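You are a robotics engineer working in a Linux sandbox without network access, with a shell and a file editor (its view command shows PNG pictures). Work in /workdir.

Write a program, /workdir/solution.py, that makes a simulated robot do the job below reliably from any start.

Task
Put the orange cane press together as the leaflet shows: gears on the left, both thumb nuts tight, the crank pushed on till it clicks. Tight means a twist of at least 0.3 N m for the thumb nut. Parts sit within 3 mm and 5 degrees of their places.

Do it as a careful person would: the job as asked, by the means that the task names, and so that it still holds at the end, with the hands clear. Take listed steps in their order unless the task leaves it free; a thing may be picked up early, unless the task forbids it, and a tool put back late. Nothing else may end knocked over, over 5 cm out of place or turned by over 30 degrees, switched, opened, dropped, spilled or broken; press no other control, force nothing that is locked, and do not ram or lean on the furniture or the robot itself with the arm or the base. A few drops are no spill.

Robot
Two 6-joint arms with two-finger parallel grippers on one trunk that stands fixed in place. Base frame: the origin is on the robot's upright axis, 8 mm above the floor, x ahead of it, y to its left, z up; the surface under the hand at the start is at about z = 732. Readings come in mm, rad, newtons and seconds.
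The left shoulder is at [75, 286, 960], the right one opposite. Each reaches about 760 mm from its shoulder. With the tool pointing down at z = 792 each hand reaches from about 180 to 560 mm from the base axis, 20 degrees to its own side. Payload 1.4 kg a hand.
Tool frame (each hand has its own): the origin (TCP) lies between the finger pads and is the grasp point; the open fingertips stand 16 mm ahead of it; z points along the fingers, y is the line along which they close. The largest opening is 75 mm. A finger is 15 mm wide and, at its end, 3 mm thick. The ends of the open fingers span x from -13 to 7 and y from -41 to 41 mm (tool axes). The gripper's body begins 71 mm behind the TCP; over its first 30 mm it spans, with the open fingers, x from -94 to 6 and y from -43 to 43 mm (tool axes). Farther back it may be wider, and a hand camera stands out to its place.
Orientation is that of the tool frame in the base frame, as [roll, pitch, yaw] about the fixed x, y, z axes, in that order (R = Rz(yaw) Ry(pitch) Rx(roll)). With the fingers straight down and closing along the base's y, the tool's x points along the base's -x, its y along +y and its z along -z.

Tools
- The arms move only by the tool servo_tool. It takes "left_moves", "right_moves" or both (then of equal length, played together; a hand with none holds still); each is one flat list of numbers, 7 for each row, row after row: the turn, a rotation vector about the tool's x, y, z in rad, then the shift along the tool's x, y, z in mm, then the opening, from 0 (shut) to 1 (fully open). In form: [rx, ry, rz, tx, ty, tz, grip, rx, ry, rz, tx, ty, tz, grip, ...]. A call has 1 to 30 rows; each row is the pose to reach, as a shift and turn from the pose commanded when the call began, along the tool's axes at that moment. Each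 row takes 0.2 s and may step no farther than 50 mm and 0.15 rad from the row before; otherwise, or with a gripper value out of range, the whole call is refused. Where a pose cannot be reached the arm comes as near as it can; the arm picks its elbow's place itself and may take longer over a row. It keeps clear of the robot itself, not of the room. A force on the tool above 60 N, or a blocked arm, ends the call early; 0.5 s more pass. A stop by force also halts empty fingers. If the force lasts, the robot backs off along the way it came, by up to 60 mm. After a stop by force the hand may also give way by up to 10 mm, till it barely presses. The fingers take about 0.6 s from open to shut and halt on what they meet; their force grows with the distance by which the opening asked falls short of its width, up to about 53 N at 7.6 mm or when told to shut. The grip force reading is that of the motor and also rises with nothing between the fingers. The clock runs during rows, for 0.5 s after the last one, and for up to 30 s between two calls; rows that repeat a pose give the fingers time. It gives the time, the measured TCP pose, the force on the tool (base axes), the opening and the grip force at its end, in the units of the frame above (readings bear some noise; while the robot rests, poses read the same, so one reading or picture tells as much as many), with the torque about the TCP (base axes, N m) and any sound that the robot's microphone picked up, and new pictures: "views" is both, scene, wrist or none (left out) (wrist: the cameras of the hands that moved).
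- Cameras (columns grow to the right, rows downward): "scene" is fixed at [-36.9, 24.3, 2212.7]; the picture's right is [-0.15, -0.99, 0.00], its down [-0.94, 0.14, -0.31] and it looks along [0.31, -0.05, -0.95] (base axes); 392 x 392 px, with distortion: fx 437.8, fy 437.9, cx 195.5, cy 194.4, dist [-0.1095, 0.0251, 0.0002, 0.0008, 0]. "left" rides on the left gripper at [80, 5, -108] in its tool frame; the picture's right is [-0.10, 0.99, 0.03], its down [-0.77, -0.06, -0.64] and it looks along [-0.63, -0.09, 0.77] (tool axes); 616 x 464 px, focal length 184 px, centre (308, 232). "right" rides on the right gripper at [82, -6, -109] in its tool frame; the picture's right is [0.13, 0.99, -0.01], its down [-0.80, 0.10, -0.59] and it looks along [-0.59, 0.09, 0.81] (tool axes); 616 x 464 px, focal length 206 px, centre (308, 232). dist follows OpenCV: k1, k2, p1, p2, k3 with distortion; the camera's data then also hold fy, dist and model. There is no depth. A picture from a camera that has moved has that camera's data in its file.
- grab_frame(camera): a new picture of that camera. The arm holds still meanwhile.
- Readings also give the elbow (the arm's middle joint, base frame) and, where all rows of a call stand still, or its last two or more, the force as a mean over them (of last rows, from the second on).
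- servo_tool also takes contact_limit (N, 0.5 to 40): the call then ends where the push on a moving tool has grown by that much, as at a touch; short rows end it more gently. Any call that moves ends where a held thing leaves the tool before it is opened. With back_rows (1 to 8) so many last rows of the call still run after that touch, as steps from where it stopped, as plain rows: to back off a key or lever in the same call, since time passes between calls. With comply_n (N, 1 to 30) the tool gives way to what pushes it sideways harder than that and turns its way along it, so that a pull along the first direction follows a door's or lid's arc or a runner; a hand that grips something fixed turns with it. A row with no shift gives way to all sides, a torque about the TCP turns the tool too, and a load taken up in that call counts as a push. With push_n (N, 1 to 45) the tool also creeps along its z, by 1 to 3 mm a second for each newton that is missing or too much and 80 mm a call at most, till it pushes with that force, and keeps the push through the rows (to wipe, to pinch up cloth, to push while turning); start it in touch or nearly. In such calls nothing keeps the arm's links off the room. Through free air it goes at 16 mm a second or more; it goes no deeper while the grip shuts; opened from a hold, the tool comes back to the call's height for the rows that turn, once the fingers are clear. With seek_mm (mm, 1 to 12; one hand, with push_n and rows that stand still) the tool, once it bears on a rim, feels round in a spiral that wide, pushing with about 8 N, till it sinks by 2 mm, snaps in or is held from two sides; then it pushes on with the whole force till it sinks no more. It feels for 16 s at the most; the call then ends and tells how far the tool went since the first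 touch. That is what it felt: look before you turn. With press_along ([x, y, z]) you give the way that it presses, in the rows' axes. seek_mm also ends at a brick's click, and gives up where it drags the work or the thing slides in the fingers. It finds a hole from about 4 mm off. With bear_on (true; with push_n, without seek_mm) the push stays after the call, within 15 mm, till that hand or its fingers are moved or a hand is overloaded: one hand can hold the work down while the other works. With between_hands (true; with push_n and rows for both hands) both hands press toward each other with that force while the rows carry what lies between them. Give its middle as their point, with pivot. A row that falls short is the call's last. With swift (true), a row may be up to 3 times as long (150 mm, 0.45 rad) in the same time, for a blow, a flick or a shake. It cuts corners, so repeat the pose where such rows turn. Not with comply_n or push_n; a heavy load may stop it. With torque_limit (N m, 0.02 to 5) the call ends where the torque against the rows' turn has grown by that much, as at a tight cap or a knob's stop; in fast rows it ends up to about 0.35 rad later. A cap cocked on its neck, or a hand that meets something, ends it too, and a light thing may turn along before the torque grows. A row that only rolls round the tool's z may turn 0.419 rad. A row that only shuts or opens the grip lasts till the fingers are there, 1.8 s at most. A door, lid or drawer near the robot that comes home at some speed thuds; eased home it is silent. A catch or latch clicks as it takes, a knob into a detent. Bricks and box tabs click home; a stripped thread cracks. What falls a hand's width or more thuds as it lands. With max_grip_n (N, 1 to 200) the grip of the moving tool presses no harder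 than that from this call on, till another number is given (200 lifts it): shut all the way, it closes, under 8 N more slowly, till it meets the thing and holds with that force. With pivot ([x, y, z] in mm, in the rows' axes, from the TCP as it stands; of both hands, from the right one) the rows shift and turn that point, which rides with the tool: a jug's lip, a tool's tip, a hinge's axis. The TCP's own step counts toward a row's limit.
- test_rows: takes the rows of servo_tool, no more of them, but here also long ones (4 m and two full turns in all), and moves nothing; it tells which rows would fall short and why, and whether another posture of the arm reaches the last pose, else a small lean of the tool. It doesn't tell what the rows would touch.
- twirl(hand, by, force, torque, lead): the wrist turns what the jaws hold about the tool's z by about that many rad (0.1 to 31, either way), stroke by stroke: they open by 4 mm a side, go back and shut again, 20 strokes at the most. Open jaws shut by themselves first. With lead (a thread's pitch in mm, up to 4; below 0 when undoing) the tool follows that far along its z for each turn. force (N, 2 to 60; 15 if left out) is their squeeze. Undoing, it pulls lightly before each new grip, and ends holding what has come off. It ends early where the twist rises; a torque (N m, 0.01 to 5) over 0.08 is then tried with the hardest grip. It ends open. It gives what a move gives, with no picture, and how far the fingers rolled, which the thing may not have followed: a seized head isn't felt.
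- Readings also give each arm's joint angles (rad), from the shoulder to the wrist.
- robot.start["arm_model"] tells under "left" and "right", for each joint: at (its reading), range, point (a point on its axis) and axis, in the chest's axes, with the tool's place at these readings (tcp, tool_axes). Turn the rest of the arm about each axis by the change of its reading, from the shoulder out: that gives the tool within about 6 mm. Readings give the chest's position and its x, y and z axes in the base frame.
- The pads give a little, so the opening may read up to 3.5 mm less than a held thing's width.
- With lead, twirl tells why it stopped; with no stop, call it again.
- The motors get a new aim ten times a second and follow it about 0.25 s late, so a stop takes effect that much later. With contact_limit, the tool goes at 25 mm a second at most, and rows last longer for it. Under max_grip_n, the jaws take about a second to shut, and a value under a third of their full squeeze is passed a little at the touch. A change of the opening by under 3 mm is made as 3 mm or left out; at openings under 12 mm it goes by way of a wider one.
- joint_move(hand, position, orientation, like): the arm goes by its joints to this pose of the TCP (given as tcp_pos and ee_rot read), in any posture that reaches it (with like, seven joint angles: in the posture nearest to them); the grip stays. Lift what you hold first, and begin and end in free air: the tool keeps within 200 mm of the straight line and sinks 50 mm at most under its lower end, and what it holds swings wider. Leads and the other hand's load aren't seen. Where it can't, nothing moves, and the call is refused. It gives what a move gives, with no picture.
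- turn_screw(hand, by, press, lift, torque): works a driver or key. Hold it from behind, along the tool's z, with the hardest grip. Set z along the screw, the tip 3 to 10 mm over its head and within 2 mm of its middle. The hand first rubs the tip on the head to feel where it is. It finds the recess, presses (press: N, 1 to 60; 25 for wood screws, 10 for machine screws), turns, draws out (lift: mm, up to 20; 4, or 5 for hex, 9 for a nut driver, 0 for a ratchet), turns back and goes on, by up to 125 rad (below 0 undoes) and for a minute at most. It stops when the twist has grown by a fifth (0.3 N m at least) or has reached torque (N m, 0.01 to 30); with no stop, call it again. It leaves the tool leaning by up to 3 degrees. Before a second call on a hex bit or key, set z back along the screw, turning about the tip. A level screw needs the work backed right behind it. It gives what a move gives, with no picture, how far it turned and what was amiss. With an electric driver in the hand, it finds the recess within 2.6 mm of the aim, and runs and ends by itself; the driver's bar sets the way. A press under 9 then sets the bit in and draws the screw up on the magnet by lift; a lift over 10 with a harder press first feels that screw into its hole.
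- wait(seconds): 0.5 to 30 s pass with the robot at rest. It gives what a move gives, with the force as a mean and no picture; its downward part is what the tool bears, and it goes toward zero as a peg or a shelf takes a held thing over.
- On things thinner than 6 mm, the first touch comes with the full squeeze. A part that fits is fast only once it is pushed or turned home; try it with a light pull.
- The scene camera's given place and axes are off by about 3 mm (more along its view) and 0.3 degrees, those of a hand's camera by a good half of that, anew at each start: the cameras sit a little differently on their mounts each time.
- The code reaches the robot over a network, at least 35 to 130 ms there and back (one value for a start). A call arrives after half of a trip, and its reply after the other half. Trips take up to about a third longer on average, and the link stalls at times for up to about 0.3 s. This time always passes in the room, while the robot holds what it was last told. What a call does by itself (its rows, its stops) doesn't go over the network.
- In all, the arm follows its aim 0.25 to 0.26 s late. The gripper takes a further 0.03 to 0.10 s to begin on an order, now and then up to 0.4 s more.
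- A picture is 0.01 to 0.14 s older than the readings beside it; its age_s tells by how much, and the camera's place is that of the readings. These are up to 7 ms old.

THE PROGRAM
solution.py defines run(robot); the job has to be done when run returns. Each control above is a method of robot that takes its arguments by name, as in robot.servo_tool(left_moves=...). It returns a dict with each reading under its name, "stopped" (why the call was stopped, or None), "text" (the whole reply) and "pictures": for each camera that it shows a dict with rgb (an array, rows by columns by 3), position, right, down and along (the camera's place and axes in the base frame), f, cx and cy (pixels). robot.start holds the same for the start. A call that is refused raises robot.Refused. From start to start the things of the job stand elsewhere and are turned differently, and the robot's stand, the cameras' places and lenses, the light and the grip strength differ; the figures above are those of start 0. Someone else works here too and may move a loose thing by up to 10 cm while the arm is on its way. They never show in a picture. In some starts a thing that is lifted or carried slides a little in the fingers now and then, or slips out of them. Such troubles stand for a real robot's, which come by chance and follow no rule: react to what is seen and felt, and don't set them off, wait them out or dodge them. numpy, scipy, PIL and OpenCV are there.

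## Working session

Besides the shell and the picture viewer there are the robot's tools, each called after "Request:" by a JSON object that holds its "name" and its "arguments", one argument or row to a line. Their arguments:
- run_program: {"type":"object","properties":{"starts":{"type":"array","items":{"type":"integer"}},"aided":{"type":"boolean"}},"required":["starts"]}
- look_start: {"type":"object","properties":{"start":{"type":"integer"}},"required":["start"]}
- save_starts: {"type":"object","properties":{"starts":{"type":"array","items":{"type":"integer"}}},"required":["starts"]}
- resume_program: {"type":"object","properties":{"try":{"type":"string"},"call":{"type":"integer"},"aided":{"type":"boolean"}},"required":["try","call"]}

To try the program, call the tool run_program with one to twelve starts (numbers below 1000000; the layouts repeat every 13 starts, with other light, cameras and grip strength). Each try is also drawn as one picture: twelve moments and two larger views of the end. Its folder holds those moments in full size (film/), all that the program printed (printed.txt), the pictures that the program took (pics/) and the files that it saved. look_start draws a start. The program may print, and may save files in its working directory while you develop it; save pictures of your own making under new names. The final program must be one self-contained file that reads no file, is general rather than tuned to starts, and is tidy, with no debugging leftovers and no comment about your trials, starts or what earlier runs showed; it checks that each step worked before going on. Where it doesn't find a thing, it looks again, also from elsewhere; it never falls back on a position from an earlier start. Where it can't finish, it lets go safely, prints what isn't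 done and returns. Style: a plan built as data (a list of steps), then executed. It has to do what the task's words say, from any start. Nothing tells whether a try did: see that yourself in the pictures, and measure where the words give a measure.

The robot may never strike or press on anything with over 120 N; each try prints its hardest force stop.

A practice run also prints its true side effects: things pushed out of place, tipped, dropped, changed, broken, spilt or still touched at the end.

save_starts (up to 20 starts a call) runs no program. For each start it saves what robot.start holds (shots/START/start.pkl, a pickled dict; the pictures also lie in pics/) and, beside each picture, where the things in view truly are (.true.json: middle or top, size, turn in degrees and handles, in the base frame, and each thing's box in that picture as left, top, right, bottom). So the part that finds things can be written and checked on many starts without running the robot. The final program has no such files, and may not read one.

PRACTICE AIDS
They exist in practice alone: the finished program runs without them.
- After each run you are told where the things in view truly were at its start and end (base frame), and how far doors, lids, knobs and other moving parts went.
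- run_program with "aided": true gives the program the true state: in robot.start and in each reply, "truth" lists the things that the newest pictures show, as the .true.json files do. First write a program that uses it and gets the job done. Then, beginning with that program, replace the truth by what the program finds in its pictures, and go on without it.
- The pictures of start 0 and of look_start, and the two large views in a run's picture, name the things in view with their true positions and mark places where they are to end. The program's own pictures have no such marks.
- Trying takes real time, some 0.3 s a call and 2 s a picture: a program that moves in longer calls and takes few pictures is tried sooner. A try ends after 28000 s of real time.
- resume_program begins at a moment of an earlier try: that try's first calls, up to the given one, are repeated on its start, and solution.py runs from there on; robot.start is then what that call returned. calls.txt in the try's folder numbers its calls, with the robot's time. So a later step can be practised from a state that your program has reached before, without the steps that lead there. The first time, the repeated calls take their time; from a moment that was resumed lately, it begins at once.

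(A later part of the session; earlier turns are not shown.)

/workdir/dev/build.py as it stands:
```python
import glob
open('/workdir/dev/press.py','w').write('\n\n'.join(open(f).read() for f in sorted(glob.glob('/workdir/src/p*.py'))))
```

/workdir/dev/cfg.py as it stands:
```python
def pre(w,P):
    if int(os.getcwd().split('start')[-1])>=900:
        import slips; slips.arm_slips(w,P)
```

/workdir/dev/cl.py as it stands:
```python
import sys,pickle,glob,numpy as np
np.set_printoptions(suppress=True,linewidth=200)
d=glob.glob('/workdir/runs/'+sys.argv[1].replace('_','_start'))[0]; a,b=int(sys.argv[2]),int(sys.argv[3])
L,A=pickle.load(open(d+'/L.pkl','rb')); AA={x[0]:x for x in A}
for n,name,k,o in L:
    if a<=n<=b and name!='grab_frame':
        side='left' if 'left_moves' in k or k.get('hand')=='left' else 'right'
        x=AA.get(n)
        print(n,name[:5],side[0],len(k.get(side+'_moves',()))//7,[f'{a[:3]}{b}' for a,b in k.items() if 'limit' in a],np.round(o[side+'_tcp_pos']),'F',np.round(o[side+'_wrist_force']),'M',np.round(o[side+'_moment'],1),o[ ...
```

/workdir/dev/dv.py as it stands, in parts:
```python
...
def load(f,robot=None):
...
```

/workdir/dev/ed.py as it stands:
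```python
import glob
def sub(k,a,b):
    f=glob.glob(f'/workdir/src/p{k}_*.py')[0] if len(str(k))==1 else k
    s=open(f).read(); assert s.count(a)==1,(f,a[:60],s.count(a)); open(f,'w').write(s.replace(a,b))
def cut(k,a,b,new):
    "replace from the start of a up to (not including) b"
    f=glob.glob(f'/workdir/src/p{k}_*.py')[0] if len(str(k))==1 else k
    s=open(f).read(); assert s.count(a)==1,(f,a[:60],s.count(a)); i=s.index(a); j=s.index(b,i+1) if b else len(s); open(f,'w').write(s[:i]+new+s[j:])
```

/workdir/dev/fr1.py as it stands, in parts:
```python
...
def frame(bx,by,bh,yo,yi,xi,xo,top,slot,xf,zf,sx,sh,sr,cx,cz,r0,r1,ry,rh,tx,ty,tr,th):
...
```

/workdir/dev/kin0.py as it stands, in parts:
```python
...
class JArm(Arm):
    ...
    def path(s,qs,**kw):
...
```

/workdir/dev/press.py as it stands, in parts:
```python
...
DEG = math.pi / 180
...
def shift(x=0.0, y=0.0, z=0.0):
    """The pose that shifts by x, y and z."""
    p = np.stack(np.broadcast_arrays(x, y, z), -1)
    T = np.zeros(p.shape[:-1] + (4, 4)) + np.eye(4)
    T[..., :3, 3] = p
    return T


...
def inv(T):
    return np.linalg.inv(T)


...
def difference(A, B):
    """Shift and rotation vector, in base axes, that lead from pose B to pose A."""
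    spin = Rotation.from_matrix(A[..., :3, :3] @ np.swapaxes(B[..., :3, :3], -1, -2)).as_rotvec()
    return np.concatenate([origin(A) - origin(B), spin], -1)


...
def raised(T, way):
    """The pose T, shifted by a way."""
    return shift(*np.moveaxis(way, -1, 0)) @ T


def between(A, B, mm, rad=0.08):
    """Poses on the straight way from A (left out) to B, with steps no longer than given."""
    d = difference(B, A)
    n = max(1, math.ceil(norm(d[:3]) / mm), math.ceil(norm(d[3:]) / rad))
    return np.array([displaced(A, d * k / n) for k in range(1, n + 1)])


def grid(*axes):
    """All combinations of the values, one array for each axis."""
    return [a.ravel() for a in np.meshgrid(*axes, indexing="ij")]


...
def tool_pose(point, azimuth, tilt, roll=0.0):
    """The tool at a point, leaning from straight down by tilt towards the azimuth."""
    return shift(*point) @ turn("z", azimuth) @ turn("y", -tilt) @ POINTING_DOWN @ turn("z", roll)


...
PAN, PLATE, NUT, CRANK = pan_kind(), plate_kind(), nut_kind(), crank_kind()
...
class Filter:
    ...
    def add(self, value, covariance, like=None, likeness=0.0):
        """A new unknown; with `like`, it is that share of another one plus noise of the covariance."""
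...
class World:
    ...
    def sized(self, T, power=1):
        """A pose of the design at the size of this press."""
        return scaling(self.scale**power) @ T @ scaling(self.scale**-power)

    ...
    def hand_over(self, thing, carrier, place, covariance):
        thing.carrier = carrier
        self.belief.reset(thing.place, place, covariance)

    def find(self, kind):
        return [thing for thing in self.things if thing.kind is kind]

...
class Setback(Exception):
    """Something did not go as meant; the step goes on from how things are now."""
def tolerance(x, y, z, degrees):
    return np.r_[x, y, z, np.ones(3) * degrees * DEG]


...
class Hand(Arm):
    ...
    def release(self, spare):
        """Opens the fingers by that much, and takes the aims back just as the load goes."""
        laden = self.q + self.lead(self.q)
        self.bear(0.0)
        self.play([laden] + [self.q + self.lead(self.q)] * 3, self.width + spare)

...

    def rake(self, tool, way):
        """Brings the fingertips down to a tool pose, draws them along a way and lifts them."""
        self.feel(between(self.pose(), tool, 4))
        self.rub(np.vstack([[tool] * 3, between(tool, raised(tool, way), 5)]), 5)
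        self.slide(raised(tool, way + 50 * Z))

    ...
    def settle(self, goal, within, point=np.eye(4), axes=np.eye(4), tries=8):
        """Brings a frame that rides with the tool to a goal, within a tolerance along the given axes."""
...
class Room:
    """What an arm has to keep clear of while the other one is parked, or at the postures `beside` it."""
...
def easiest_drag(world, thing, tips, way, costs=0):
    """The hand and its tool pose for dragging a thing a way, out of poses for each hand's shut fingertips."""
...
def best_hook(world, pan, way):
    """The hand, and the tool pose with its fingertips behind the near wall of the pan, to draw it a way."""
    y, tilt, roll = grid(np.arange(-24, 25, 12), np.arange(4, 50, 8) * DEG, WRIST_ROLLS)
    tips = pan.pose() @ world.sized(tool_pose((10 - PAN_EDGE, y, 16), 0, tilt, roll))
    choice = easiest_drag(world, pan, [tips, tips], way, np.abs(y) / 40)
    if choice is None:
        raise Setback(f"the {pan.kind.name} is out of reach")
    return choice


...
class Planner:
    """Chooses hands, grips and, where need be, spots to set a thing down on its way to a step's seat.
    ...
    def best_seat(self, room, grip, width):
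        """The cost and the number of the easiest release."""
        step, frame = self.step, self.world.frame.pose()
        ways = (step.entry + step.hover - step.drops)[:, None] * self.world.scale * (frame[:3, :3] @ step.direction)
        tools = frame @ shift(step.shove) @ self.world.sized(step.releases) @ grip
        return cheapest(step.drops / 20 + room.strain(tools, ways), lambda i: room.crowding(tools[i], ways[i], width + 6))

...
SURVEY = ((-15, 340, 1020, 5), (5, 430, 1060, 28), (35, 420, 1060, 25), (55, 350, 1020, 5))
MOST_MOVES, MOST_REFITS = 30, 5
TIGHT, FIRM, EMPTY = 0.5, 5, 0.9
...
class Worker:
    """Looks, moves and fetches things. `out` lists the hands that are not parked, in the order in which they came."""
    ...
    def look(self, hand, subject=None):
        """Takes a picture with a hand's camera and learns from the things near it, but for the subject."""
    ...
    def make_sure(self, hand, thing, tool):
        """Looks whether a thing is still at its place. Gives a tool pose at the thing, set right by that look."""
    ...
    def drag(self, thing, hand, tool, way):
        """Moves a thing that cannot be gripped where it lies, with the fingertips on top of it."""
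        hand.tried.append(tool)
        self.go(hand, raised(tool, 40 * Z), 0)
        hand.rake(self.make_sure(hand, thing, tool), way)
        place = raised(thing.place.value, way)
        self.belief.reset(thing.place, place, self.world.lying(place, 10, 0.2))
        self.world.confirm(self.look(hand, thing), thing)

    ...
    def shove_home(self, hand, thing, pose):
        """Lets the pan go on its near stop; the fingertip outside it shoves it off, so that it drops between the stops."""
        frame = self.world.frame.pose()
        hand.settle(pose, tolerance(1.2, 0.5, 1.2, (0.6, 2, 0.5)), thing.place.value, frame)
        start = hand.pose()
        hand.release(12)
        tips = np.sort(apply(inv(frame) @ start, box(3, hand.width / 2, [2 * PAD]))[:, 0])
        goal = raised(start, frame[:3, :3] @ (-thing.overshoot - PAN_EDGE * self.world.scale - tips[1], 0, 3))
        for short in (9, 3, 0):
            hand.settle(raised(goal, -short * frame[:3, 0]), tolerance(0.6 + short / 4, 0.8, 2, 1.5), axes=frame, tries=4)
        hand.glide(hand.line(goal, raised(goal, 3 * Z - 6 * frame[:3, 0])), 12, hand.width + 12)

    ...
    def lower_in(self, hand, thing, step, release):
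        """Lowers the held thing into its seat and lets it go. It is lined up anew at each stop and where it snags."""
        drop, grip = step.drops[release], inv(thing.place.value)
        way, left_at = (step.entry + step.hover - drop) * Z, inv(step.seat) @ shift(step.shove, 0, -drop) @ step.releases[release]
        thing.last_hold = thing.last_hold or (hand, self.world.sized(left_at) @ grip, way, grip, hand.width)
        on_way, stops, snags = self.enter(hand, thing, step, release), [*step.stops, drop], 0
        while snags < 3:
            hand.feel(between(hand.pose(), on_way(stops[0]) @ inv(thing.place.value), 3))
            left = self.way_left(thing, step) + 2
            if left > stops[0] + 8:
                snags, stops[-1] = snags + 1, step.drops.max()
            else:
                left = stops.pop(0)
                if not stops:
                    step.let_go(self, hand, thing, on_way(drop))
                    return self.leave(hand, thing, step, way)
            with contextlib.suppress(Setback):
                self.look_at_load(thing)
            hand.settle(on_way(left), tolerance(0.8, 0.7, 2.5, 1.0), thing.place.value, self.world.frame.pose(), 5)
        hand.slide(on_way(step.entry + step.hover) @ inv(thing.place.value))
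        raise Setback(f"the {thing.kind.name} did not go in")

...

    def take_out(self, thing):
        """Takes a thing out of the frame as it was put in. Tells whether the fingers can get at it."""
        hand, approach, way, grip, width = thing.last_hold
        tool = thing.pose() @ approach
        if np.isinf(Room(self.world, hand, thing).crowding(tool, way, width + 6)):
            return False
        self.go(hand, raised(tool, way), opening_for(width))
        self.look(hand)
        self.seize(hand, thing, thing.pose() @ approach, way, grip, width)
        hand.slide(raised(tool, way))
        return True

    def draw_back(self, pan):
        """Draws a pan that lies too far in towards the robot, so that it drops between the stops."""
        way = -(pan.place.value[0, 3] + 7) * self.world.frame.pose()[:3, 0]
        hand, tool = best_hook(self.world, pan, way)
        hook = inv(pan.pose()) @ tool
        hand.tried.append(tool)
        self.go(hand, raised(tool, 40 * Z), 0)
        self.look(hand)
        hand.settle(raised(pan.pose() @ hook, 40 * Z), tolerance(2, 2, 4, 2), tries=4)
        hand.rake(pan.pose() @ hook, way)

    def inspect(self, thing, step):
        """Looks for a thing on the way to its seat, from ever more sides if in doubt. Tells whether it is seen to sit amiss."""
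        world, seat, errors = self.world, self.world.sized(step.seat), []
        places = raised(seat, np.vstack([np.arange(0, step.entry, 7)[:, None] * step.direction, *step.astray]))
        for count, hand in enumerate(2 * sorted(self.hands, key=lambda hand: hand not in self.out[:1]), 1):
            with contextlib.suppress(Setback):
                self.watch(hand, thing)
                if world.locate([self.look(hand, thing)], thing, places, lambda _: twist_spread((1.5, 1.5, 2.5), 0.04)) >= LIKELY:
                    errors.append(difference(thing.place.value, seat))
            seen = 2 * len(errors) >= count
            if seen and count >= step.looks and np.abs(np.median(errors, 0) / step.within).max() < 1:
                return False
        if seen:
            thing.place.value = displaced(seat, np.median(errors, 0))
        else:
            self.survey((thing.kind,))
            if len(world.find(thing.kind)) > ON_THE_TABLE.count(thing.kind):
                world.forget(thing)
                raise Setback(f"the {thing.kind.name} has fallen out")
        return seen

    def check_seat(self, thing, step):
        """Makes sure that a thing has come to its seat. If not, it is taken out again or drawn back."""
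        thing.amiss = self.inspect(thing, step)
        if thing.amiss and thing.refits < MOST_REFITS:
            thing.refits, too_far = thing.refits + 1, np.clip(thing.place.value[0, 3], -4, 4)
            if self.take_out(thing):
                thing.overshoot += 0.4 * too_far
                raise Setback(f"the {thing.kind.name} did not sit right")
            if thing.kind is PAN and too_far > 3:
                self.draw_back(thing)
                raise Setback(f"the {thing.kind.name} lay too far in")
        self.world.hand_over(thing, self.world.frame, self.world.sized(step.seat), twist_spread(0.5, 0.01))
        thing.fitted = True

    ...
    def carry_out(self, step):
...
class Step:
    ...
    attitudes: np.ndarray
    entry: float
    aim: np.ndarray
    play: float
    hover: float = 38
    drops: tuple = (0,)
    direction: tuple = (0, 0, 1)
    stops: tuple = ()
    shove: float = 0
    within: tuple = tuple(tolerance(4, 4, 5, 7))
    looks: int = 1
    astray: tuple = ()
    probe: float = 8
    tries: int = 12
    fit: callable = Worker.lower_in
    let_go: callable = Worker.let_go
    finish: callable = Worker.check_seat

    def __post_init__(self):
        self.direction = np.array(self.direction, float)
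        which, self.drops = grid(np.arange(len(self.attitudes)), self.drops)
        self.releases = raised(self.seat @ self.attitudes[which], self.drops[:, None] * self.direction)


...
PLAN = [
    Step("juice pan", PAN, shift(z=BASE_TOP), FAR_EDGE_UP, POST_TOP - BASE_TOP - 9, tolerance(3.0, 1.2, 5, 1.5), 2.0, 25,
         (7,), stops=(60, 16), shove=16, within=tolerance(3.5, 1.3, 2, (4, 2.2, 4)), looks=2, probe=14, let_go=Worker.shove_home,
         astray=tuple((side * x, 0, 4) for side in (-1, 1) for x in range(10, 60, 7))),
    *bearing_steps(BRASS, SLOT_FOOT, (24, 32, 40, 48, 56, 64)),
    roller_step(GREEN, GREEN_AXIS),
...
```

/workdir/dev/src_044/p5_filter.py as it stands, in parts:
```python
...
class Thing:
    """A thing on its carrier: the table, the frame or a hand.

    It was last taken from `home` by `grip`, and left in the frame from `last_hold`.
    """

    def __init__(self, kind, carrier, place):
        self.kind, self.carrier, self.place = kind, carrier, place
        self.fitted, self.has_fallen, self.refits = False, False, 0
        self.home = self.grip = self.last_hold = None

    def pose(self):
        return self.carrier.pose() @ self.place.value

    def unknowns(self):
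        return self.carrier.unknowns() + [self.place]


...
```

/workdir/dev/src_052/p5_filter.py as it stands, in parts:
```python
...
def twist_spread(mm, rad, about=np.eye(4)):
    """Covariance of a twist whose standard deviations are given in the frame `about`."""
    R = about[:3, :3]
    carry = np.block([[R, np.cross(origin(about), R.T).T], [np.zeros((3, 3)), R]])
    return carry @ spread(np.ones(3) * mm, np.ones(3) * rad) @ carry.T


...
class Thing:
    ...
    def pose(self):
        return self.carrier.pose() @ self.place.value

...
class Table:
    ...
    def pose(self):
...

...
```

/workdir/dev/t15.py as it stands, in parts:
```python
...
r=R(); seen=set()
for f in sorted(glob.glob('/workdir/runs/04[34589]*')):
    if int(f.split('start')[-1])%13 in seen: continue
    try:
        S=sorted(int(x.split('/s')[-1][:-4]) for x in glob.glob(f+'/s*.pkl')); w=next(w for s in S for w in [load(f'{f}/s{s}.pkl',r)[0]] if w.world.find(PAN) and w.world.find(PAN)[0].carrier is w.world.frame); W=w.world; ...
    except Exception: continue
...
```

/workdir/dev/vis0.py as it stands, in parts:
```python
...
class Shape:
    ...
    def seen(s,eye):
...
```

```bash
cd /workdir/dev; grep -n "overshoot" ../src/*.py | cut -c1-200; cat > e1.py <<'E'
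from ed import *
sub(8,'''    """The hand, and the tool pose with its fingertips behind the near wall of the pan, to draw it a way."""
    y, tilt, roll = grid(np.arange(-24, 25, 12), np.arange(4, 50, 8) * DEG, WRIST_ROLLS)
    tips = pan.pose() @ world.sized(tool_pose((10 - PAN_EDGE, y, 16), 0, tilt, roll))
    choice = easiest_drag(world, pan, [tips, tips], way, np.abs(y) / 40)
    if choice is None:
        raise Setback(f"the {pan.kind.name} is out of reach")
    return choice
''','''    """The hand, and the tool pose with its fingertips beside the near wall of the pan, to move it a way by that wall."""
    x = -PAN_EDGE + (-10 if way @ pan.pose()[:3, 0] > 0 else 16)
    y, tilt, roll = grid(np.arange(-24, 25, 12), np.arange(4, 50, 8) * DEG, WRIST_ROLLS)
    tips = pan.pose() @ world.sized(tool_pose((x, y, 14), 0, tilt, roll))
    return easiest_drag(world, pan, [tips, tips], way, np.abs(y) / 20)
''')
sub(7,'''    def rake(self, tool, way):''','''    def rake(self, tool, way, press):''')
sub(7,'''between(tool, raised(tool, way), 5)]), 5)''','''between(tool, raised(tool, way), 5)]), press)''')
sub(9,'''hand.rake(self.make_sure(hand, thing, tool), way)''','''hand.rake(self.make_sure(hand, thing, tool), way, 5)''')
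cut(9,'''    def draw_back(self, pan):''','''    def inspect(''','''    def ease_in(self, pan, step):
        """Nudges a pan that rests on a stop, so that it drops between the stops. If it is amiss otherwise, it is taken out."""
        world = self.world
        x, _, z, _, pitch, _ = difference(pan.place.value, world.sized(step.seat))
        way = (math.copysign(10, pitch - x * DEG / 2) - x) * world.frame.pose()[:3, 0]
        on_stop = z < 9 and (abs(x) > step.within[0] or z > step.within[2] or abs(pitch) > step.within[4])
        choice = on_stop and best_hook(world, pan, way)
        if not choice:
            return self.take_out(pan, step)
        hand, hook = choice[0], inv(pan.pose()) @ choice[1]
        self.go(hand, raised(pan.pose() @ hook, 40 * Z), 0)
        self.look(hand)
        hand.settle(raised(pan.pose() @ hook, 40 * Z), tolerance(1.5, 1.5, 4, 2), tries=4)
        hand.rake(pan.pose() @ hook, way, 1.5)
        return True

''')
sub(9,'''    def take_out(self, thing):''','''    def take_out(self, thing, step):''')
cut(9,'''        """Makes sure that a thing has come to its seat.''','''        self.world.hand_over(thing, self.world.frame, self.world.sized(step.seat), twist_spread(0.5''','''        """Makes sure that a thing has come to its seat, and mends that if not."""
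        thing.amiss = self.inspect(thing, step)
        thing.refits += thing.amiss
        if thing.amiss and thing.refits <= MOST_REFITS and step.mend(self, thing, step):
            raise Setback(f"the {thing.kind.name} did not sit right")
''')
sub(9,'''    finish: callable = Worker.check_seat
''','''    finish: callable = Worker.check_seat
    mend: callable = Worker.take_out
''')
sub(9,'''        start = hand.pose()
        hand.release(12)
''','''        start = hand.pose()
        hand.release(18)
''')
sub(9,'''(-thing.overshoot - PAN_EDGE * self.world.scale''','''(-PAN_EDGE * self.world.scale''')
sub(9,'''12, hand.width + 12)''','''12, hand.width + 6)''')
sub(9,'''shove=16, within=tolerance(3.5, 1.3, 2, (4, 2.2, 4)), looks=2, probe=14, let_go=Worker.shove_home,
         astray=tuple((side * x, 0, 4) for side in (-1, 1) for x in range(10, 60, 7))),''','''shove=18, within=tolerance(3.5, 1.3, 1.5, (4, 1.9, 4)), looks=4, probe=14,
         astray=tuple((side * x, 0, 4) for side in (-1, 1) for x in range(10, 60, 7)), let_go=Worker.shove_home, mend=Worker.ease_in),''')
sub(9,'MOST_MOVES, MOST_REFITS = 30, 5','MOST_MOVES, MOST_REFITS = 30, 6')
E
python3 e1.py; grep -n "class Thing" -A32 ../src/p5_filter.py
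```

```text
../src/p5_filter.py:93:    It was last taken from `home` by `grip`, and left in the frame from `last_hold`, going too far by `overshoot`.
../src/p5_filter.py:100:        self.refits, self.overshoot, self.doubt = 0, 0.0, 0.0
../src/p9_work.py:251:        goal = raised(start, frame[:3, :3] @ (-thing.overshoot - PAN_EDGE * self.world.scale - tips[1], 0, 3))
../src/p9_work.py:359:                thing.overshoot += 0.4 * too_far
90:class Thing:
91-    """A thing on its carrier: the table, the frame or a hand.
92-
93-    It was last taken from `home` by `grip`, and left in the frame from `last_hold`, going too far by `overshoot`.
94-    `doubt` sums up what speaks for its being the other way up.
95-    """
96-
97-    def __init__(self, kind, carrier, place):
98-        self.kind, self.carrier, self.place = kind, carrier, place
99-        self.fitted = self.amiss = self.has_fallen = False
100-        self.refits, self.overshoot, self.doubt = 0, 0.0, 0.0
101-        self.home = self.grip = self.last_hold = None
102-
103-    def pose(self):
104-        return self.carrier.pose() @ self.place.value
105-
106-    def unknowns(self):
107-        return self.carrier.unknowns() + [self.place]
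108-
109-
110-class Table:
111-    def __init__(self, belief):
112-        self.height = belief.add([738.0], spread(10))
113-
114-    def pose(self):
115-        return shift(z=self.height.value[0])
116-
117-    def unknowns(self):
118-        return [self.height]
119-
120-
121-def camera_pose(picture):
122-    T = shift(*picture["position"])
```

```bash
cd /workdir/dev; cat > e1.py <<'E'
from ed import *
sub(5,'''and left in the frame from `last_hold`, going too far by `overshoot`.''','''and left in the frame from `last_hold`.''')
sub(5,'''self.refits, self.overshoot, self.doubt = 0, 0.0, 0.0''','''self.refits, self.doubt = 0, 0.0''')
E
python3 e1.py; cd ..; python3 dev/build.py; grep -n "overshoot\|draw_back" dev/press.py; grep -n "def take_out" -A62 src/p9_work.py; echo "RESUME='052_start251/s133.pkl'; STEPS=[0]" > dev/cfg.py
```

```text
309:    def take_out(self, thing, step):
310-        """Takes a thing out of the frame as it was put in. Tells whether the fingers can get at it."""
311-        hand, approach, way, grip, width = thing.last_hold
312-        tool = thing.pose() @ approach
313-        if np.isinf(Room(self.world, hand, thing).crowding(tool, way, width + 6)):
314-            return False
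315-        self.go(hand, raised(tool, way), opening_for(width))
316-        self.look(hand)
317-        self.seize(hand, thing, thing.pose() @ approach, way, grip, width)
318-        hand.slide(raised(tool, way))
319-        return True
320-
321-    def ease_in(self, pan, step):
322-        """Nudges a pan that rests on a stop, so that it drops between the stops. If it is amiss otherwise, it is taken out."""
323-        world = self.world
324-        x, _, z, _, pitch, _ = difference(pan.place.value, world.sized(step.seat))
325-        way = (math.copysign(10, pitch - x * DEG / 2) - x) * world.frame.pose()[:3, 0]
326-        on_stop = z < 9 and (abs(x) > step.within[0] or z > step.within[2] or abs(pitch) > step.within[4])
327-        choice = on_stop and best_hook(world, pan, way)
328-        if not choice:
329-            return self.take_out(pan, step)
330-        hand, hook = choice[0], inv(pan.pose()) @ choice[1]
331-        self.go(hand, raised(pan.pose() @ hook, 40 * Z), 0)
332-        self.look(hand)
333-        hand.settle(raised(pan.pose() @ hook, 40 * Z), tolerance(1.5, 1.5, 4, 2), tries=4)
334-        hand.rake(pan.pose() @ hook, way, 1.5)
335-        return True
336-
337-    def inspect(self, thing, step):
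338-        """Looks for a thing on the way to its seat, from ever more sides if in doubt. Tells whether it is seen to sit amiss."""
339-        world, seat, errors = self.world, self.world.sized(step.seat), []
340-        places = raised(seat, np.vstack([np.arange(0, step.entry, 7)[:, None] * step.direction, *step.astray]))
341-        for count, hand in enumerate(2 * sorted(self.hands, key=lambda hand: hand not in self.out[:1]), 1):
342-            with contextlib.suppress(Setback):
343-                self.watch(hand, thing)
344-                if world.locate([self.look(hand, thing)], thing, places, lambda _: twist_spread((1.5, 1.5, 2.5), 0.04)) >= LIKELY:
345-                    errors.append(difference(thing.place.value, seat))
346-            seen = 2 * len(errors) >= count
347-            if seen and count >= step.looks and np.abs(np.median(errors, 0) / step.within).max() < 1:
348-                return False
349-        if seen:
350-            thing.place.value = displaced(seat, np.median(errors, 0))
351-        else:
352-            self.survey((thing.kind,))
353-            if len(world.find(thing.kind)) > ON_THE_TABLE.count(thing.kind):
354-                world.forget(thing)
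355-                raise Setback(f"the {thing.kind.name} has fallen out")
356-        return seen
357-
358-    def check_seat(self, thing, step):
359-        """Makes sure that a thing has come to its seat, and mends that if not."""
360-        thing.amiss = self.inspect(thing, step)
361-        thing.refits += thing.amiss
362-        if thing.amiss and thing.refits <= MOST_REFITS and step.mend(self, thing, step):
363-            raise Setback(f"the {thing.kind.name} did not sit right")
364-        self.world.hand_over(thing, self.world.frame, self.world.sized(step.seat), twist_spread(0.5, 0.01))
365-        thing.fitted = True
366-
367-    def screw_down(self, nut, step):
368-        """Turns a nut down its stud, stroke by stroke, till it sits on the plate and is firm.
369-
370-        Each stroke in a row that is soon stopped adds to its firmness; one that stalls or shows the twist, once more.
371-        A nut that has had twice its turns is as firm as the pads can make it.
```

```bash
cd /workdir; cat > dev/cfg.py <<'E'
RESUME={'251':'052_start251/s133.pkl','253':'052_start253/s79.pkl'}.get(os.getcwd()[-3:]); STEPS=[0]
def post(w,P):
    for _ in range(2):
        t=w.world.find(PAN)[0]; t.fitted=False; t.refits=0
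        with contextlib.suppress(Setback): print('FORCED', w.take_out(t,PLAN[0]))
        w.carry_out(PLAN[0])
E
```

```text
(no output)
```

Request:
{"name": "resume_program", "arguments": {
  "try": "052_start251",
  "call": 133,
  "aided": true
}}

```text
start 251: the program ran to its end; ended at 1622 s after 485 calls; force stops 0; side effects: none; picture: runs/053_start251/film.png
truly, at the start (base frame, mm): juice pan middle [250.0, 247.0, 751.0], turned -103.0 degrees; brass bearing middle [562.0, 362.0, 750.0], turned -164.0 degrees; brass bearing middle [245.0, -30.0, 750.0], turned 150.0 degrees; white bearing middle [459.0, 44.0, 762.0], turned -64.0 degrees; white bearing middle [475.0, 311.0, 762.0], turned 11.0 degrees; black bearing middle [370.0, 389.0, 756.0], turned -112.0 degrees; black bearing middle [437.0, 242.0, 756.0], turned -43.0 degrees; green gear roller middle [361.0, -184.0, 771.0], turned -90.0 degrees; blue gear roller middle [432.0, -172.0, 771.0], turned -104.0 degrees; top plate middle [588.0, 159.0, 754.0], turned -86.0 degrees; thumb nut middle [233.0, 161.0, 748.0], turned -133.0 degrees; thumb nut middle [215.0, 37.0, 748.0], turned -88.0 degrees; press crank middle [226.0, -142.0, 751.0], turned -178.0 degrees; roller rest middle [396.0, -178.0, 749.0], turned -70.0 degrees; press leaflet middle [684.0, -200.0, 873.0], turned -85.0 degrees
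truly, at the end (base frame, mm): juice pan middle [354.0, 58.0, 762.0], turned 87.0 degrees; brass bearing middle [562.0, 362.0, 750.0], turned -164.0 degrees; brass bearing middle [245.0, -30.0, 750.0], turned 150.0 degrees; white bearing middle [459.0, 44.0, 762.0], turned -64.0 degrees; white bearing middle [475.0, 311.0, 762.0], turned 11.0 degrees; black bearing middle [370.0, 389.0, 756.0], turned -112.0 degrees; black bearing middle [437.0, 242.0, 756.0], turned -43.0 degrees; green gear roller middle [361.0, -184.0, 771.0], turned -90.0 degrees; blue gear roller middle [432.0, -172.0, 771.0], turned -104.0 degrees; top plate middle [588.0, 159.0, 754.0], turned -86.0 degrees; thumb nut middle [233.0, 161.0, 748.0], turned -133.0 degrees; thumb nut middle [215.0, 37.0, 748.0], turned -88.0 degrees; press crank middle [226.0, -142.0, 751.0], turned -178.0 degrees; roller rest middle [396.0, -178.0, 749.0], turned -70.0 degrees; press leaflet middle [684.0, -200.0, 873.0], turned -85.0 degrees
```

Request:
{"name": "resume_program", "arguments": {
  "try": "052_start253",
  "call": 79,
  "aided": true
}}

```text
start 253: the program ran to its end; ended at 488 s after 88 calls; force stops 0; side effects: none; picture: runs/054_start253/film.png
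truly, at the start (base frame, mm): juice pan middle [328.0, -7.0, 761.0], turned 1.0 degrees; brass bearing middle [438.0, -123.0, 760.0], turned 162.0 degrees; brass bearing middle [215.0, 49.0, 760.0], turned 63.0 degrees; white bearing middle [459.0, 190.0, 773.0], turned -150.0 degrees; white bearing middle [535.0, 99.0, 773.0], turned -27.0 degrees; black bearing middle [483.0, -219.0, 766.0], turned 139.0 degrees; black bearing middle [386.0, 227.0, 766.0], turned -26.0 degrees; green gear roller middle [672.0, -203.0, 784.0], turned -48.0 degrees; blue gear roller middle [733.0, -167.0, 784.0], turned -50.0 degrees; top plate middle [607.0, 241.0, 764.0], turned 101.0 degrees; thumb nut middle [237.0, 156.0, 758.0], turned -132.0 degrees; thumb nut middle [345.0, 326.0, 758.0], turned 88.0 degrees; press crank middle [579.0, -331.0, 761.0], turned -119.0 degrees; roller rest middle [702.0, -185.0, 758.0], turned -49.0 degrees
truly, at the end (base frame, mm): juice pan middle [511.0, -39.0, 774.0], turned 132.0 degrees; brass bearing middle [438.0, -123.0, 760.0], turned 162.0 degrees; brass bearing middle [215.0, 49.0, 760.0], turned 63.0 degrees; white bearing middle [459.0, 190.0, 773.0], turned -150.0 degrees; white bearing middle [535.0, 99.0, 773.0], turned -27.0 degrees; black bearing middle [483.0, -219.0, 766.0], turned 139.0 degrees; black bearing middle [386.0, 227.0, 766.0], turned -26.0 degrees; green gear roller middle [672.0, -203.0, 784.0], turned -48.0 degrees; blue gear roller middle [733.0, -167.0, 784.0], turned -50.0 degrees; top plate middle [607.0, 241.0, 764.0], turned 101.0 degrees; thumb nut middle [237.0, 156.0, 758.0], turned -132.0 degrees; thumb nut middle [345.0, 326.0, 758.0], turned 88.0 degrees; press crank middle [579.0, -331.0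, 761.0], turned -119.0 degrees; roller rest middle [702.0, -185.0, 758.0], turned -49.0 degrees
```

```bash
cd /workdir/dev; cat > pans2.py <<'E'
"pan inspections against the truth; the frame's place comes from a whole run of the same start"
from dv import *
import re
def truths(d):
    L,A=pickle.load(open(d+'/L.pkl','rb')); last={}; T={}
    for l in L:
        g={}
        for x in l[3].get('truth') or (): g.setdefault(x['name'],[]).append(x)
        if 'juice pan' in g and l[1]=='grab_frame': T[l[0]]=g['juice pan'][0]
        for k,v in g.items():
            if len(v)>=len(last.get(k,())): last[k]=v
    return last,T
for d in sorted(x for a in sys.argv[1:] for x in glob.glob(f'/workdir/runs/{a}*')):
    _,T=truths(d)
    for e in sorted(glob.glob('/workdir/runs/*_start'+d.split('start')[-1])):
        if not os.path.exists(e+'/L.pkl'): continue
        last,_=truths(e)
        if 'top plate' in last and last['top plate'][0]['centre'][2]>850: break
    B=np.array([x['centre'] for k in last if 'bearing' in k for x in last[k]]); c=B.mean(0); u=np.linalg.svd((B-c)[:,:2])[2][0]; u*=np.sign(u[1]); R=np.array([[u[1],-u[0]],u]); yaw=math.atan2(-u[0],u[1])/DEG
    c=(c+np.mean([x['centre'] for x in last['thumb nut']],0))/2; tl=[]
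    for b in re.split(r'\n\[\d+\] juice pan t=[^\n]*',open(d+'/log.txt').read().split('] left brass')[0]):
        m=re.findall(r'\[(\d+)\] tried (\S+) frame \S+ moved \[([^\]]*)\]',b)
        if not m or 'locate' not in b: tl=re.findall(r'tilt ([\d.]+)/',b); continue
        E=np.array([[float(v) for v in x[2].split()] for x in m]); p=T.get(int(m[0][0]))
        if p: print(d[-3:],m[0][0],*tl[-1:] or ['  - '],(R@(p['centre']-c)[:2]).round(1),round((p['yaw']-yaw+45)%90-45),'T',p['tilt'],'seen',np.median(E,0).round(1),'NG'*('did not get' in b)+'M'*('missed' in b)+'nudge'*('feel' in b)+'ok'*('check_seat' in b)); tl=[]
E
python3 pans2.py 053 054
```

```text
251 136   -  [-1.9  1. ] 0 T 3 seen [-0.6  0.  -0.4 -0.4  2.6  0.4] nudge
251 161   -  [-1.9  1. ] 0 T 3 seen [-0.6  1.4 -0.1 -1.   2.  -0. ] nudge
251 207   -  [-1.9  1. ] 0 T 3 seen [-0.   0.6 -0.6 -0.1  4.   0.2] nudge
251 233   -  [-1.9  1. ] 0 T 3 seen [-0.   1.2 -0.6  0.2  4.2  0.3] nudge
251 259   -  [-1.9  1. ] 0 T 3 seen [-0.8  1.  -1.2 -0.6  2.5  0.1] nudge
251 303   -  [-1.9  1. ] 0 T 3 seen [-0.6  2.   0.2  0.9  3.4  0.8] ok
251 365 29.8 [-2.9  1. ] 0 T 3 seen [-1.8 -0.2 -0.2 -0.2  1.8  0.4] ok
251 434 29.8 [0.1 1.1] 0 T 0 seen [ 0.6  1.5  1.2  0.4  1.2 -0.2] 
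251 518 29.2 [0.  2.1] 1 T 0 seen [ 0.4  1.4 -0.2  0.   1.   0.8] 
251 605 29.2 [ 0.1 -0.9] -2 T 0 seen [ 0.2 -0.6 -0.7  0.6  1.7 -1.6] ok
253 82   -  [2.9 0.3] 1 T 3 seen [ 2.   0.4  2.3  1.1 -3.1  1. ] nudge
253 102   -  [-2.  -0.6] 0 T 0 seen [-1.8  0.4 -1.6 -0.3  1.2 -0.2] ok
253 131   -  [-2.  -0.6] 0 T 0 seen [-1.9  0.4  0.   1.  -0.1  0.2] ok
253 158   -  [-2.  -0.6] 0 T 0 seen [-1.8  0.4 -0.1  1.  -0.2  0.1] ok
```

```bash
cd /workdir/dev; grep -v "locate\|weigh" ../runs/053_start251/log.txt | sed -n 1,50p | cut -c1-160; python3 cl.py 053_251 150 160; grep -n "FORCED\|juice pan:" ../runs/054_start253/log.txt
```

```text
  /workdir/runs/053_start251
[133] juice pan t=0 cpu=0
  [136] tried 0.74 frame 0.73 moved [-1.5 -0.2  0.5 -0.5  2.5  0.4] true [353.   60.1 741.4]
  [140] tried 0.66 frame 0.70 moved [-0.1  0.1 -0.8  0.3  1.1  0.8] true [351.8  60.  742.7]
  [144] tried 0.66 frame 0.76 moved [-1.   1.3  0.1 -0.3  2.6  0.1] true [352.3  58.6 741.9]
  [148] tried 0.68 frame 0.73 moved [-0.3 -0.1 -2.8 -0.9  2.7  0.3] true [351.6  59.9 744.8]
  [153-154] settle 0.8 [-0.9  1.1 -3.   0.1  0.3 -0.3] F[ 1. -0. -0.]
  [154-155] feel True off [-2.3  3.2 -2.1  0.6  0.2 -0.3] F[1. 0. 2.]
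juice pan: the juice pan did not sit right
[157] juice pan t=401 cpu=17
  [159-160] grip 75 -> 74.9
  [161] tried 0.69 frame 0.78 moved [-0.6  1.3 -0.6 -1.   2.4 -0.2] true [352.   58.4 742.5]
  [166] tried 0.78 frame 0.74 moved [-0.6  0.6  0.8 -1.   1.7  0.1] true [352.1  59.2 741.1]
  [170] tried 0.73 frame 0.75 moved [-0.9  1.5  0.4  0.6  2.4  0.1] true [352.3  58.6 741.5]
  [173] tried 0.73 frame 0.71 moved [-0.4  1.9 -0.9 -3.1  1.3 -0.5] true [352.   57.5 742.9]
  [177-178] settle 0.2 [ 0.2  0.3 -0.8  0.3 -0.3 -0.2] F[ 0. -0. -0.]
  [178-179] feel True off [-1.7  3.6 -1.2  0.3  0.2 -0. ] F[-1. -1.  1.]
juice pan: the juice pan did not sit right
  [181-205] survey scale 0.930 [350.  58. 744.] thumb[231 160] thumb[211  37] top p[585 155] green[ 357 -190] blue [ 424 -167] black[435 239] black[370 387] cra
[205] juice pan t=548 cpu=39
  [207] tried 0.75 frame 0.75 moved [-0.7 -0.2 -2.2  0.4  2.3  0.7] true [352.1  60.3 744.2]
  [211] tried 0.69 frame 0.70 moved [-0.5  1.   0.5  0.   5.1 -0. ] true [351.3  59.  741.5]
  [216] tried 0.65 frame 0.74 moved [ 0.6  2.2 -0.6 -0.2  3.8  0.1] true [350.5  57.8 742.6]
  [221] tried 0.66 frame 0.71 moved [ 0.4  0.2 -0.5 -0.2  4.3  0.2] true [350.6  59.8 742.6]
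  [226-227] settle 0.7 [ 0.6 -1.1 -0.4 -0.5 -0.4 -0.6] F[ 0. -1. -1.]
  [227-228] feel True off [-2.3  4.8 -2.6  1.   0.4 -0.1] F[ 0. -0.  2.]
juice pan: the juice pan did not sit right
[230] juice pan t=645 cpu=54
  [231-232] grip 75 -> 74.8
  [233] tried 0.71 frame 0.79 moved [ 0.3  2.1 -0.8 -0.   3.6  0.1] true [350.8  57.9 742.8]
  [238] tried 0.72 frame 0.67 moved [ 0.2  0.1 -0.3  0.6  4.8  1.2] true [350.7  60.  742.3]
  [242] tried 0.73 frame 0.77 moved [-1.8  1.3 -5.1  0.3  2.5  0.5] true [353.1  58.7 740.1]
  [246] tried 0.69 frame 0.69 moved [-0.3  1.  -0.3 -0.5  5.4 -0.4] true [351.   58.9 742.4]
  [251-252] settle 0.9 [ 1.3 -0.1  0.9 -0.4 -0.4 -0.4] F[-1.  1. -1.]
  [252-253] feel True off [-2.7  4.6 -2.3  0.6  0.3 -0.2] F[-0.  0.  1.]
juice pan: the juice pan did not sit right
[255] juice pan t=734 cpu=67
  [257-258] grip 75 -> 74.8
  [259] tried 0.70 frame 0.76 moved [-0.8  1.4 -1.9 -1.6  2.7 -0.4] true [352.2  58.3 743.9]
  [262] tried 0.74 frame 0.69 moved [-0.8  2.  -2.3 -2.8  2.3 -0.3] true [352.1  57.4 744.3]
  [265] tried 0.75 frame 0.76 moved [ 6.7  0.7 -0.6  1.3  1.5  0.7] true [354.9  59.5 738.6]
  [269] tried 0.67 frame 0.71 moved [-0.7  0.7  0.3  0.4  5.2  0.5] true [351.5  59.4 741.7]
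  [274-275] settle 0.6 [ 0.2  0.9 -1.7 -0.   0.  -0.4] F[ 1. -0. -1.]
  [275-276] feel True off [-2.7  3.3 -2.1  0.5  0.4 -0.5] F[-1.  0.  2.]
juice pan: the juice pan did not sit right
  [278-300] survey scale 0.929 [349.  57. 744.] thumb[230 160] thumb[211  37] top p[584 154] green[ 356 -190] blue [ 423 -167] black[434 238] black[370 386] cra
[300] juice pan t=874 cpu=87
  [303] tried 0.76 frame 0.73 moved [-0.6  2.  -0.5 -0.4  2.2  0.9] true [352.   57.9 742.5]
  [308] tried 0.66 frame 0.73 moved [-0.5  2.   1.1  0.9  1.7  0.4] true [352.   58.2 740.9]
  [313] tried 0.71 frame 0.75 moved [-0.1  1.9 -0.1  0.9  4.7  0.8] true [351.   58.3 742.1]
150 servo r 1 [] [ 158. -572. 1039.] F [ 1. -0. -0.] M [-0.  0. -0.] 75.0 lead [-0.1 -0.8 -1.   0.6 -0.4 -0.2] 
151 servo l 30 [] [288.  56. 892.] F [-1.  0.  0.] M [ 0.  0. -0.] 0.0 lead  
152 servo l 7 [] [284.  63. 824.] F [-1.  0.  1.] M [ 0. -0.  0.] 0.0 lead [-0.1  0.7  0.3 -0.1  0.2 -0.1] 
154 servo l 3 [] [285.  62. 826.] F [ 1. -0. -0.] M [ 0.  0. -0.] 0.0 lead [-0.  -0.5  0.1 -0.1  0.2  0.1] 
155 servo l 10 ['con11'] [284.  64. 787.] F [1. 0. 2.] M [ 0.   0.1 -0. ] 0.0 lead [ 0.1  1.   0.4 -0.6  0.7  0.7] 
156 servo l 7 [] [294.  62. 786.] F [-1.  0.  1.] M [-0. -0.  0.] 0.0 lead [-0.1 -0.  -0.1  0.2 -0.   0. ] 
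157 servo l 8 [] [297.  60. 839.] F [-0. -0. -1.] M [-0.1  0.   0. ] 0.0 lead [-0.1 -1.2 -0.7  0.6  0.7 -0.3] 
158 servo l 30 [] [263. -19. 930.] F [-2.  2. -1.] M [ 0. -0. -0.] 0.0 lead  
159 servo l 2 [] [263. -20. 930.] F [-2.  4.  0.] M [ 0.  0. -0.] 0.0 lead [-0.4  0.9 -0.9  0.4 -0.5  0.7] 
160 servo l 3 [] [264. -20. 931.] F [1. 0. 1.] M [-0.  0. -0.] 74.9 lead [-0.1 -0.   0.1  0.  -0.1  0. ] 
13:juice pan: the juice pan did not sit right
```

```bash
cd /workdir/dev; cat > e1.py <<'E'
from ed import *
sub(8,'''(-10 if way @ pan.pose()[:3, 0] > 0 else 16)''','''(-10 if way @ pan.pose()[:3, 0] > 0 else 20)''')
sub(9,'''math.copysign(10, pitch''','''math.copysign(17, pitch''')
sub(9,'''        for short in (9, 3, 0):
            hand.settle(raised(goal, -short * frame[:3, 0]), tolerance(0.6 + short / 4, 0.8, 2, 1.5), axes=frame, tries=4)
''','''        for beyond, within in ((-9, 3), (-2, 1.2), (4, 1.5)):
            hand.settle(raised(goal, beyond * frame[:3, 0]), tolerance(within, 0.8, 2, 1.5), axes=frame, tries=4)
''')
sub(9,'''inv(step.seat) @ shift(step.shove, 0, -drop) @ step.releases[release]''','''inv(step.seat) @ raised(step.releases[release], step.retake - drop * Z)''')
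sub(9,'''    shove: float = 0
''','''    shove: float = 0
    retake: tuple = (0, 0, 0)
''')
sub(9,'''shove=18, within''','''shove=20, retake=(13, 0, 3), within''')
E
python3 e1.py; python3 build.py; cat > t16.py <<'E'
from dv import *
class R:
    Refused=Exception
r=R(); seen=set()
for f in sorted(glob.glob('/workdir/runs/04[34589]*')+glob.glob('/workdir/runs/052*'))[::-1]:
    if int(f.split('start')[-1])%13 in seen: continue
    try:
        S=sorted(int(x.split('/s')[-1][:-4]) for x in glob.glob(f+'/s*.pkl')); ws=[load(f'{f}/s{s}.pkl',r)[0] for s in S[:9]]
        k=next(k for k,w in enumerate(ws) if w.world.find(PAN) and w.world.find(PAN)[0].carrier is w.world.frame); w=ws[k-1]; W=w.world; t=W.find(PAN)[0]; h=t.carrier; h.side
    except Exception: continue
    seen.add(int(f.split('start')[-1])%13); out=[]
    for sh in (16,20,23,26):
        PLAN[0].shove=sh; c,i=Planner(W,PLAN[0]).best_seat(Room(W,h,t),inv(t.place.value),h.width); out.append((round(float(c),1),i and int(i[0])))
    print(f[-3:],round(W.scale,2),out,flush=True)
E
timeout 570 python3 t16.py
```

```text
257 0.94 [(1.3, 2), (1.2, 2), (1.1, 4), (1.2, 4)]
256 0.97 [(1.6, 0), (1.3, 2), (1.3, 2), (1.4, 4)]
255 0.98 [(1.3, 3), (1.3, 5), (1.2, 5), (1.4, 5)]
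254 0.93 [(1.2, 2), (1.2, 4), (1.3, 4), (1.5, 6)]
253 1.03 [(1.2, 2), (1.1, 2), (1.1, 4), (1.1, 4)]
252 1.03 [(1.3, 1), (1.2, 3), (1.0, 3), (1.1, 3)]
251 0.93 [(1.2, 3), (1.8, 3), (2.1, 5), (2.1, 5)]
250 0.98 [(1.3, 2), (1.2, 4), (1.5, 4), (1.8, 6)]
234 0.96 [(1.1, 3), (1.2, 3), (1.0, 5), (1.1, 5)]
233 1.02 [(1.3, 3), (1.2, 3), (1.1, 5), (1.3, 5)]
232 1.01 [(1.4, 0), (1.2, 2), (1.1, 2), (1.3, 2)]
223 1.03 [(1.3, 2), (1.2, 2), (1.1, 4), (1.2, 4)]
222 0.96 [(3.7, 4), (3.9, 6), (4.2, 6), (5.4, 6)]
```

```bash
cd /workdir; cat > dev/cfg.py <<'E'
STEPS=[0]
def post(w,P):
    for _ in range(3):
        if P.n>330: break
        t=w.world.find(PAN)[0]; t.fitted=False; t.refits=0
        try: w.inspect(t,PLAN[0]) if 0 else setattr(t.place,'value',P.loc); print('FORCED', w.take_out(t,PLAN[0]))
        except Setback as e: print('FORCED',e)
        w.carry_out(PLAN[0])
E
```

```text
(no output)
```

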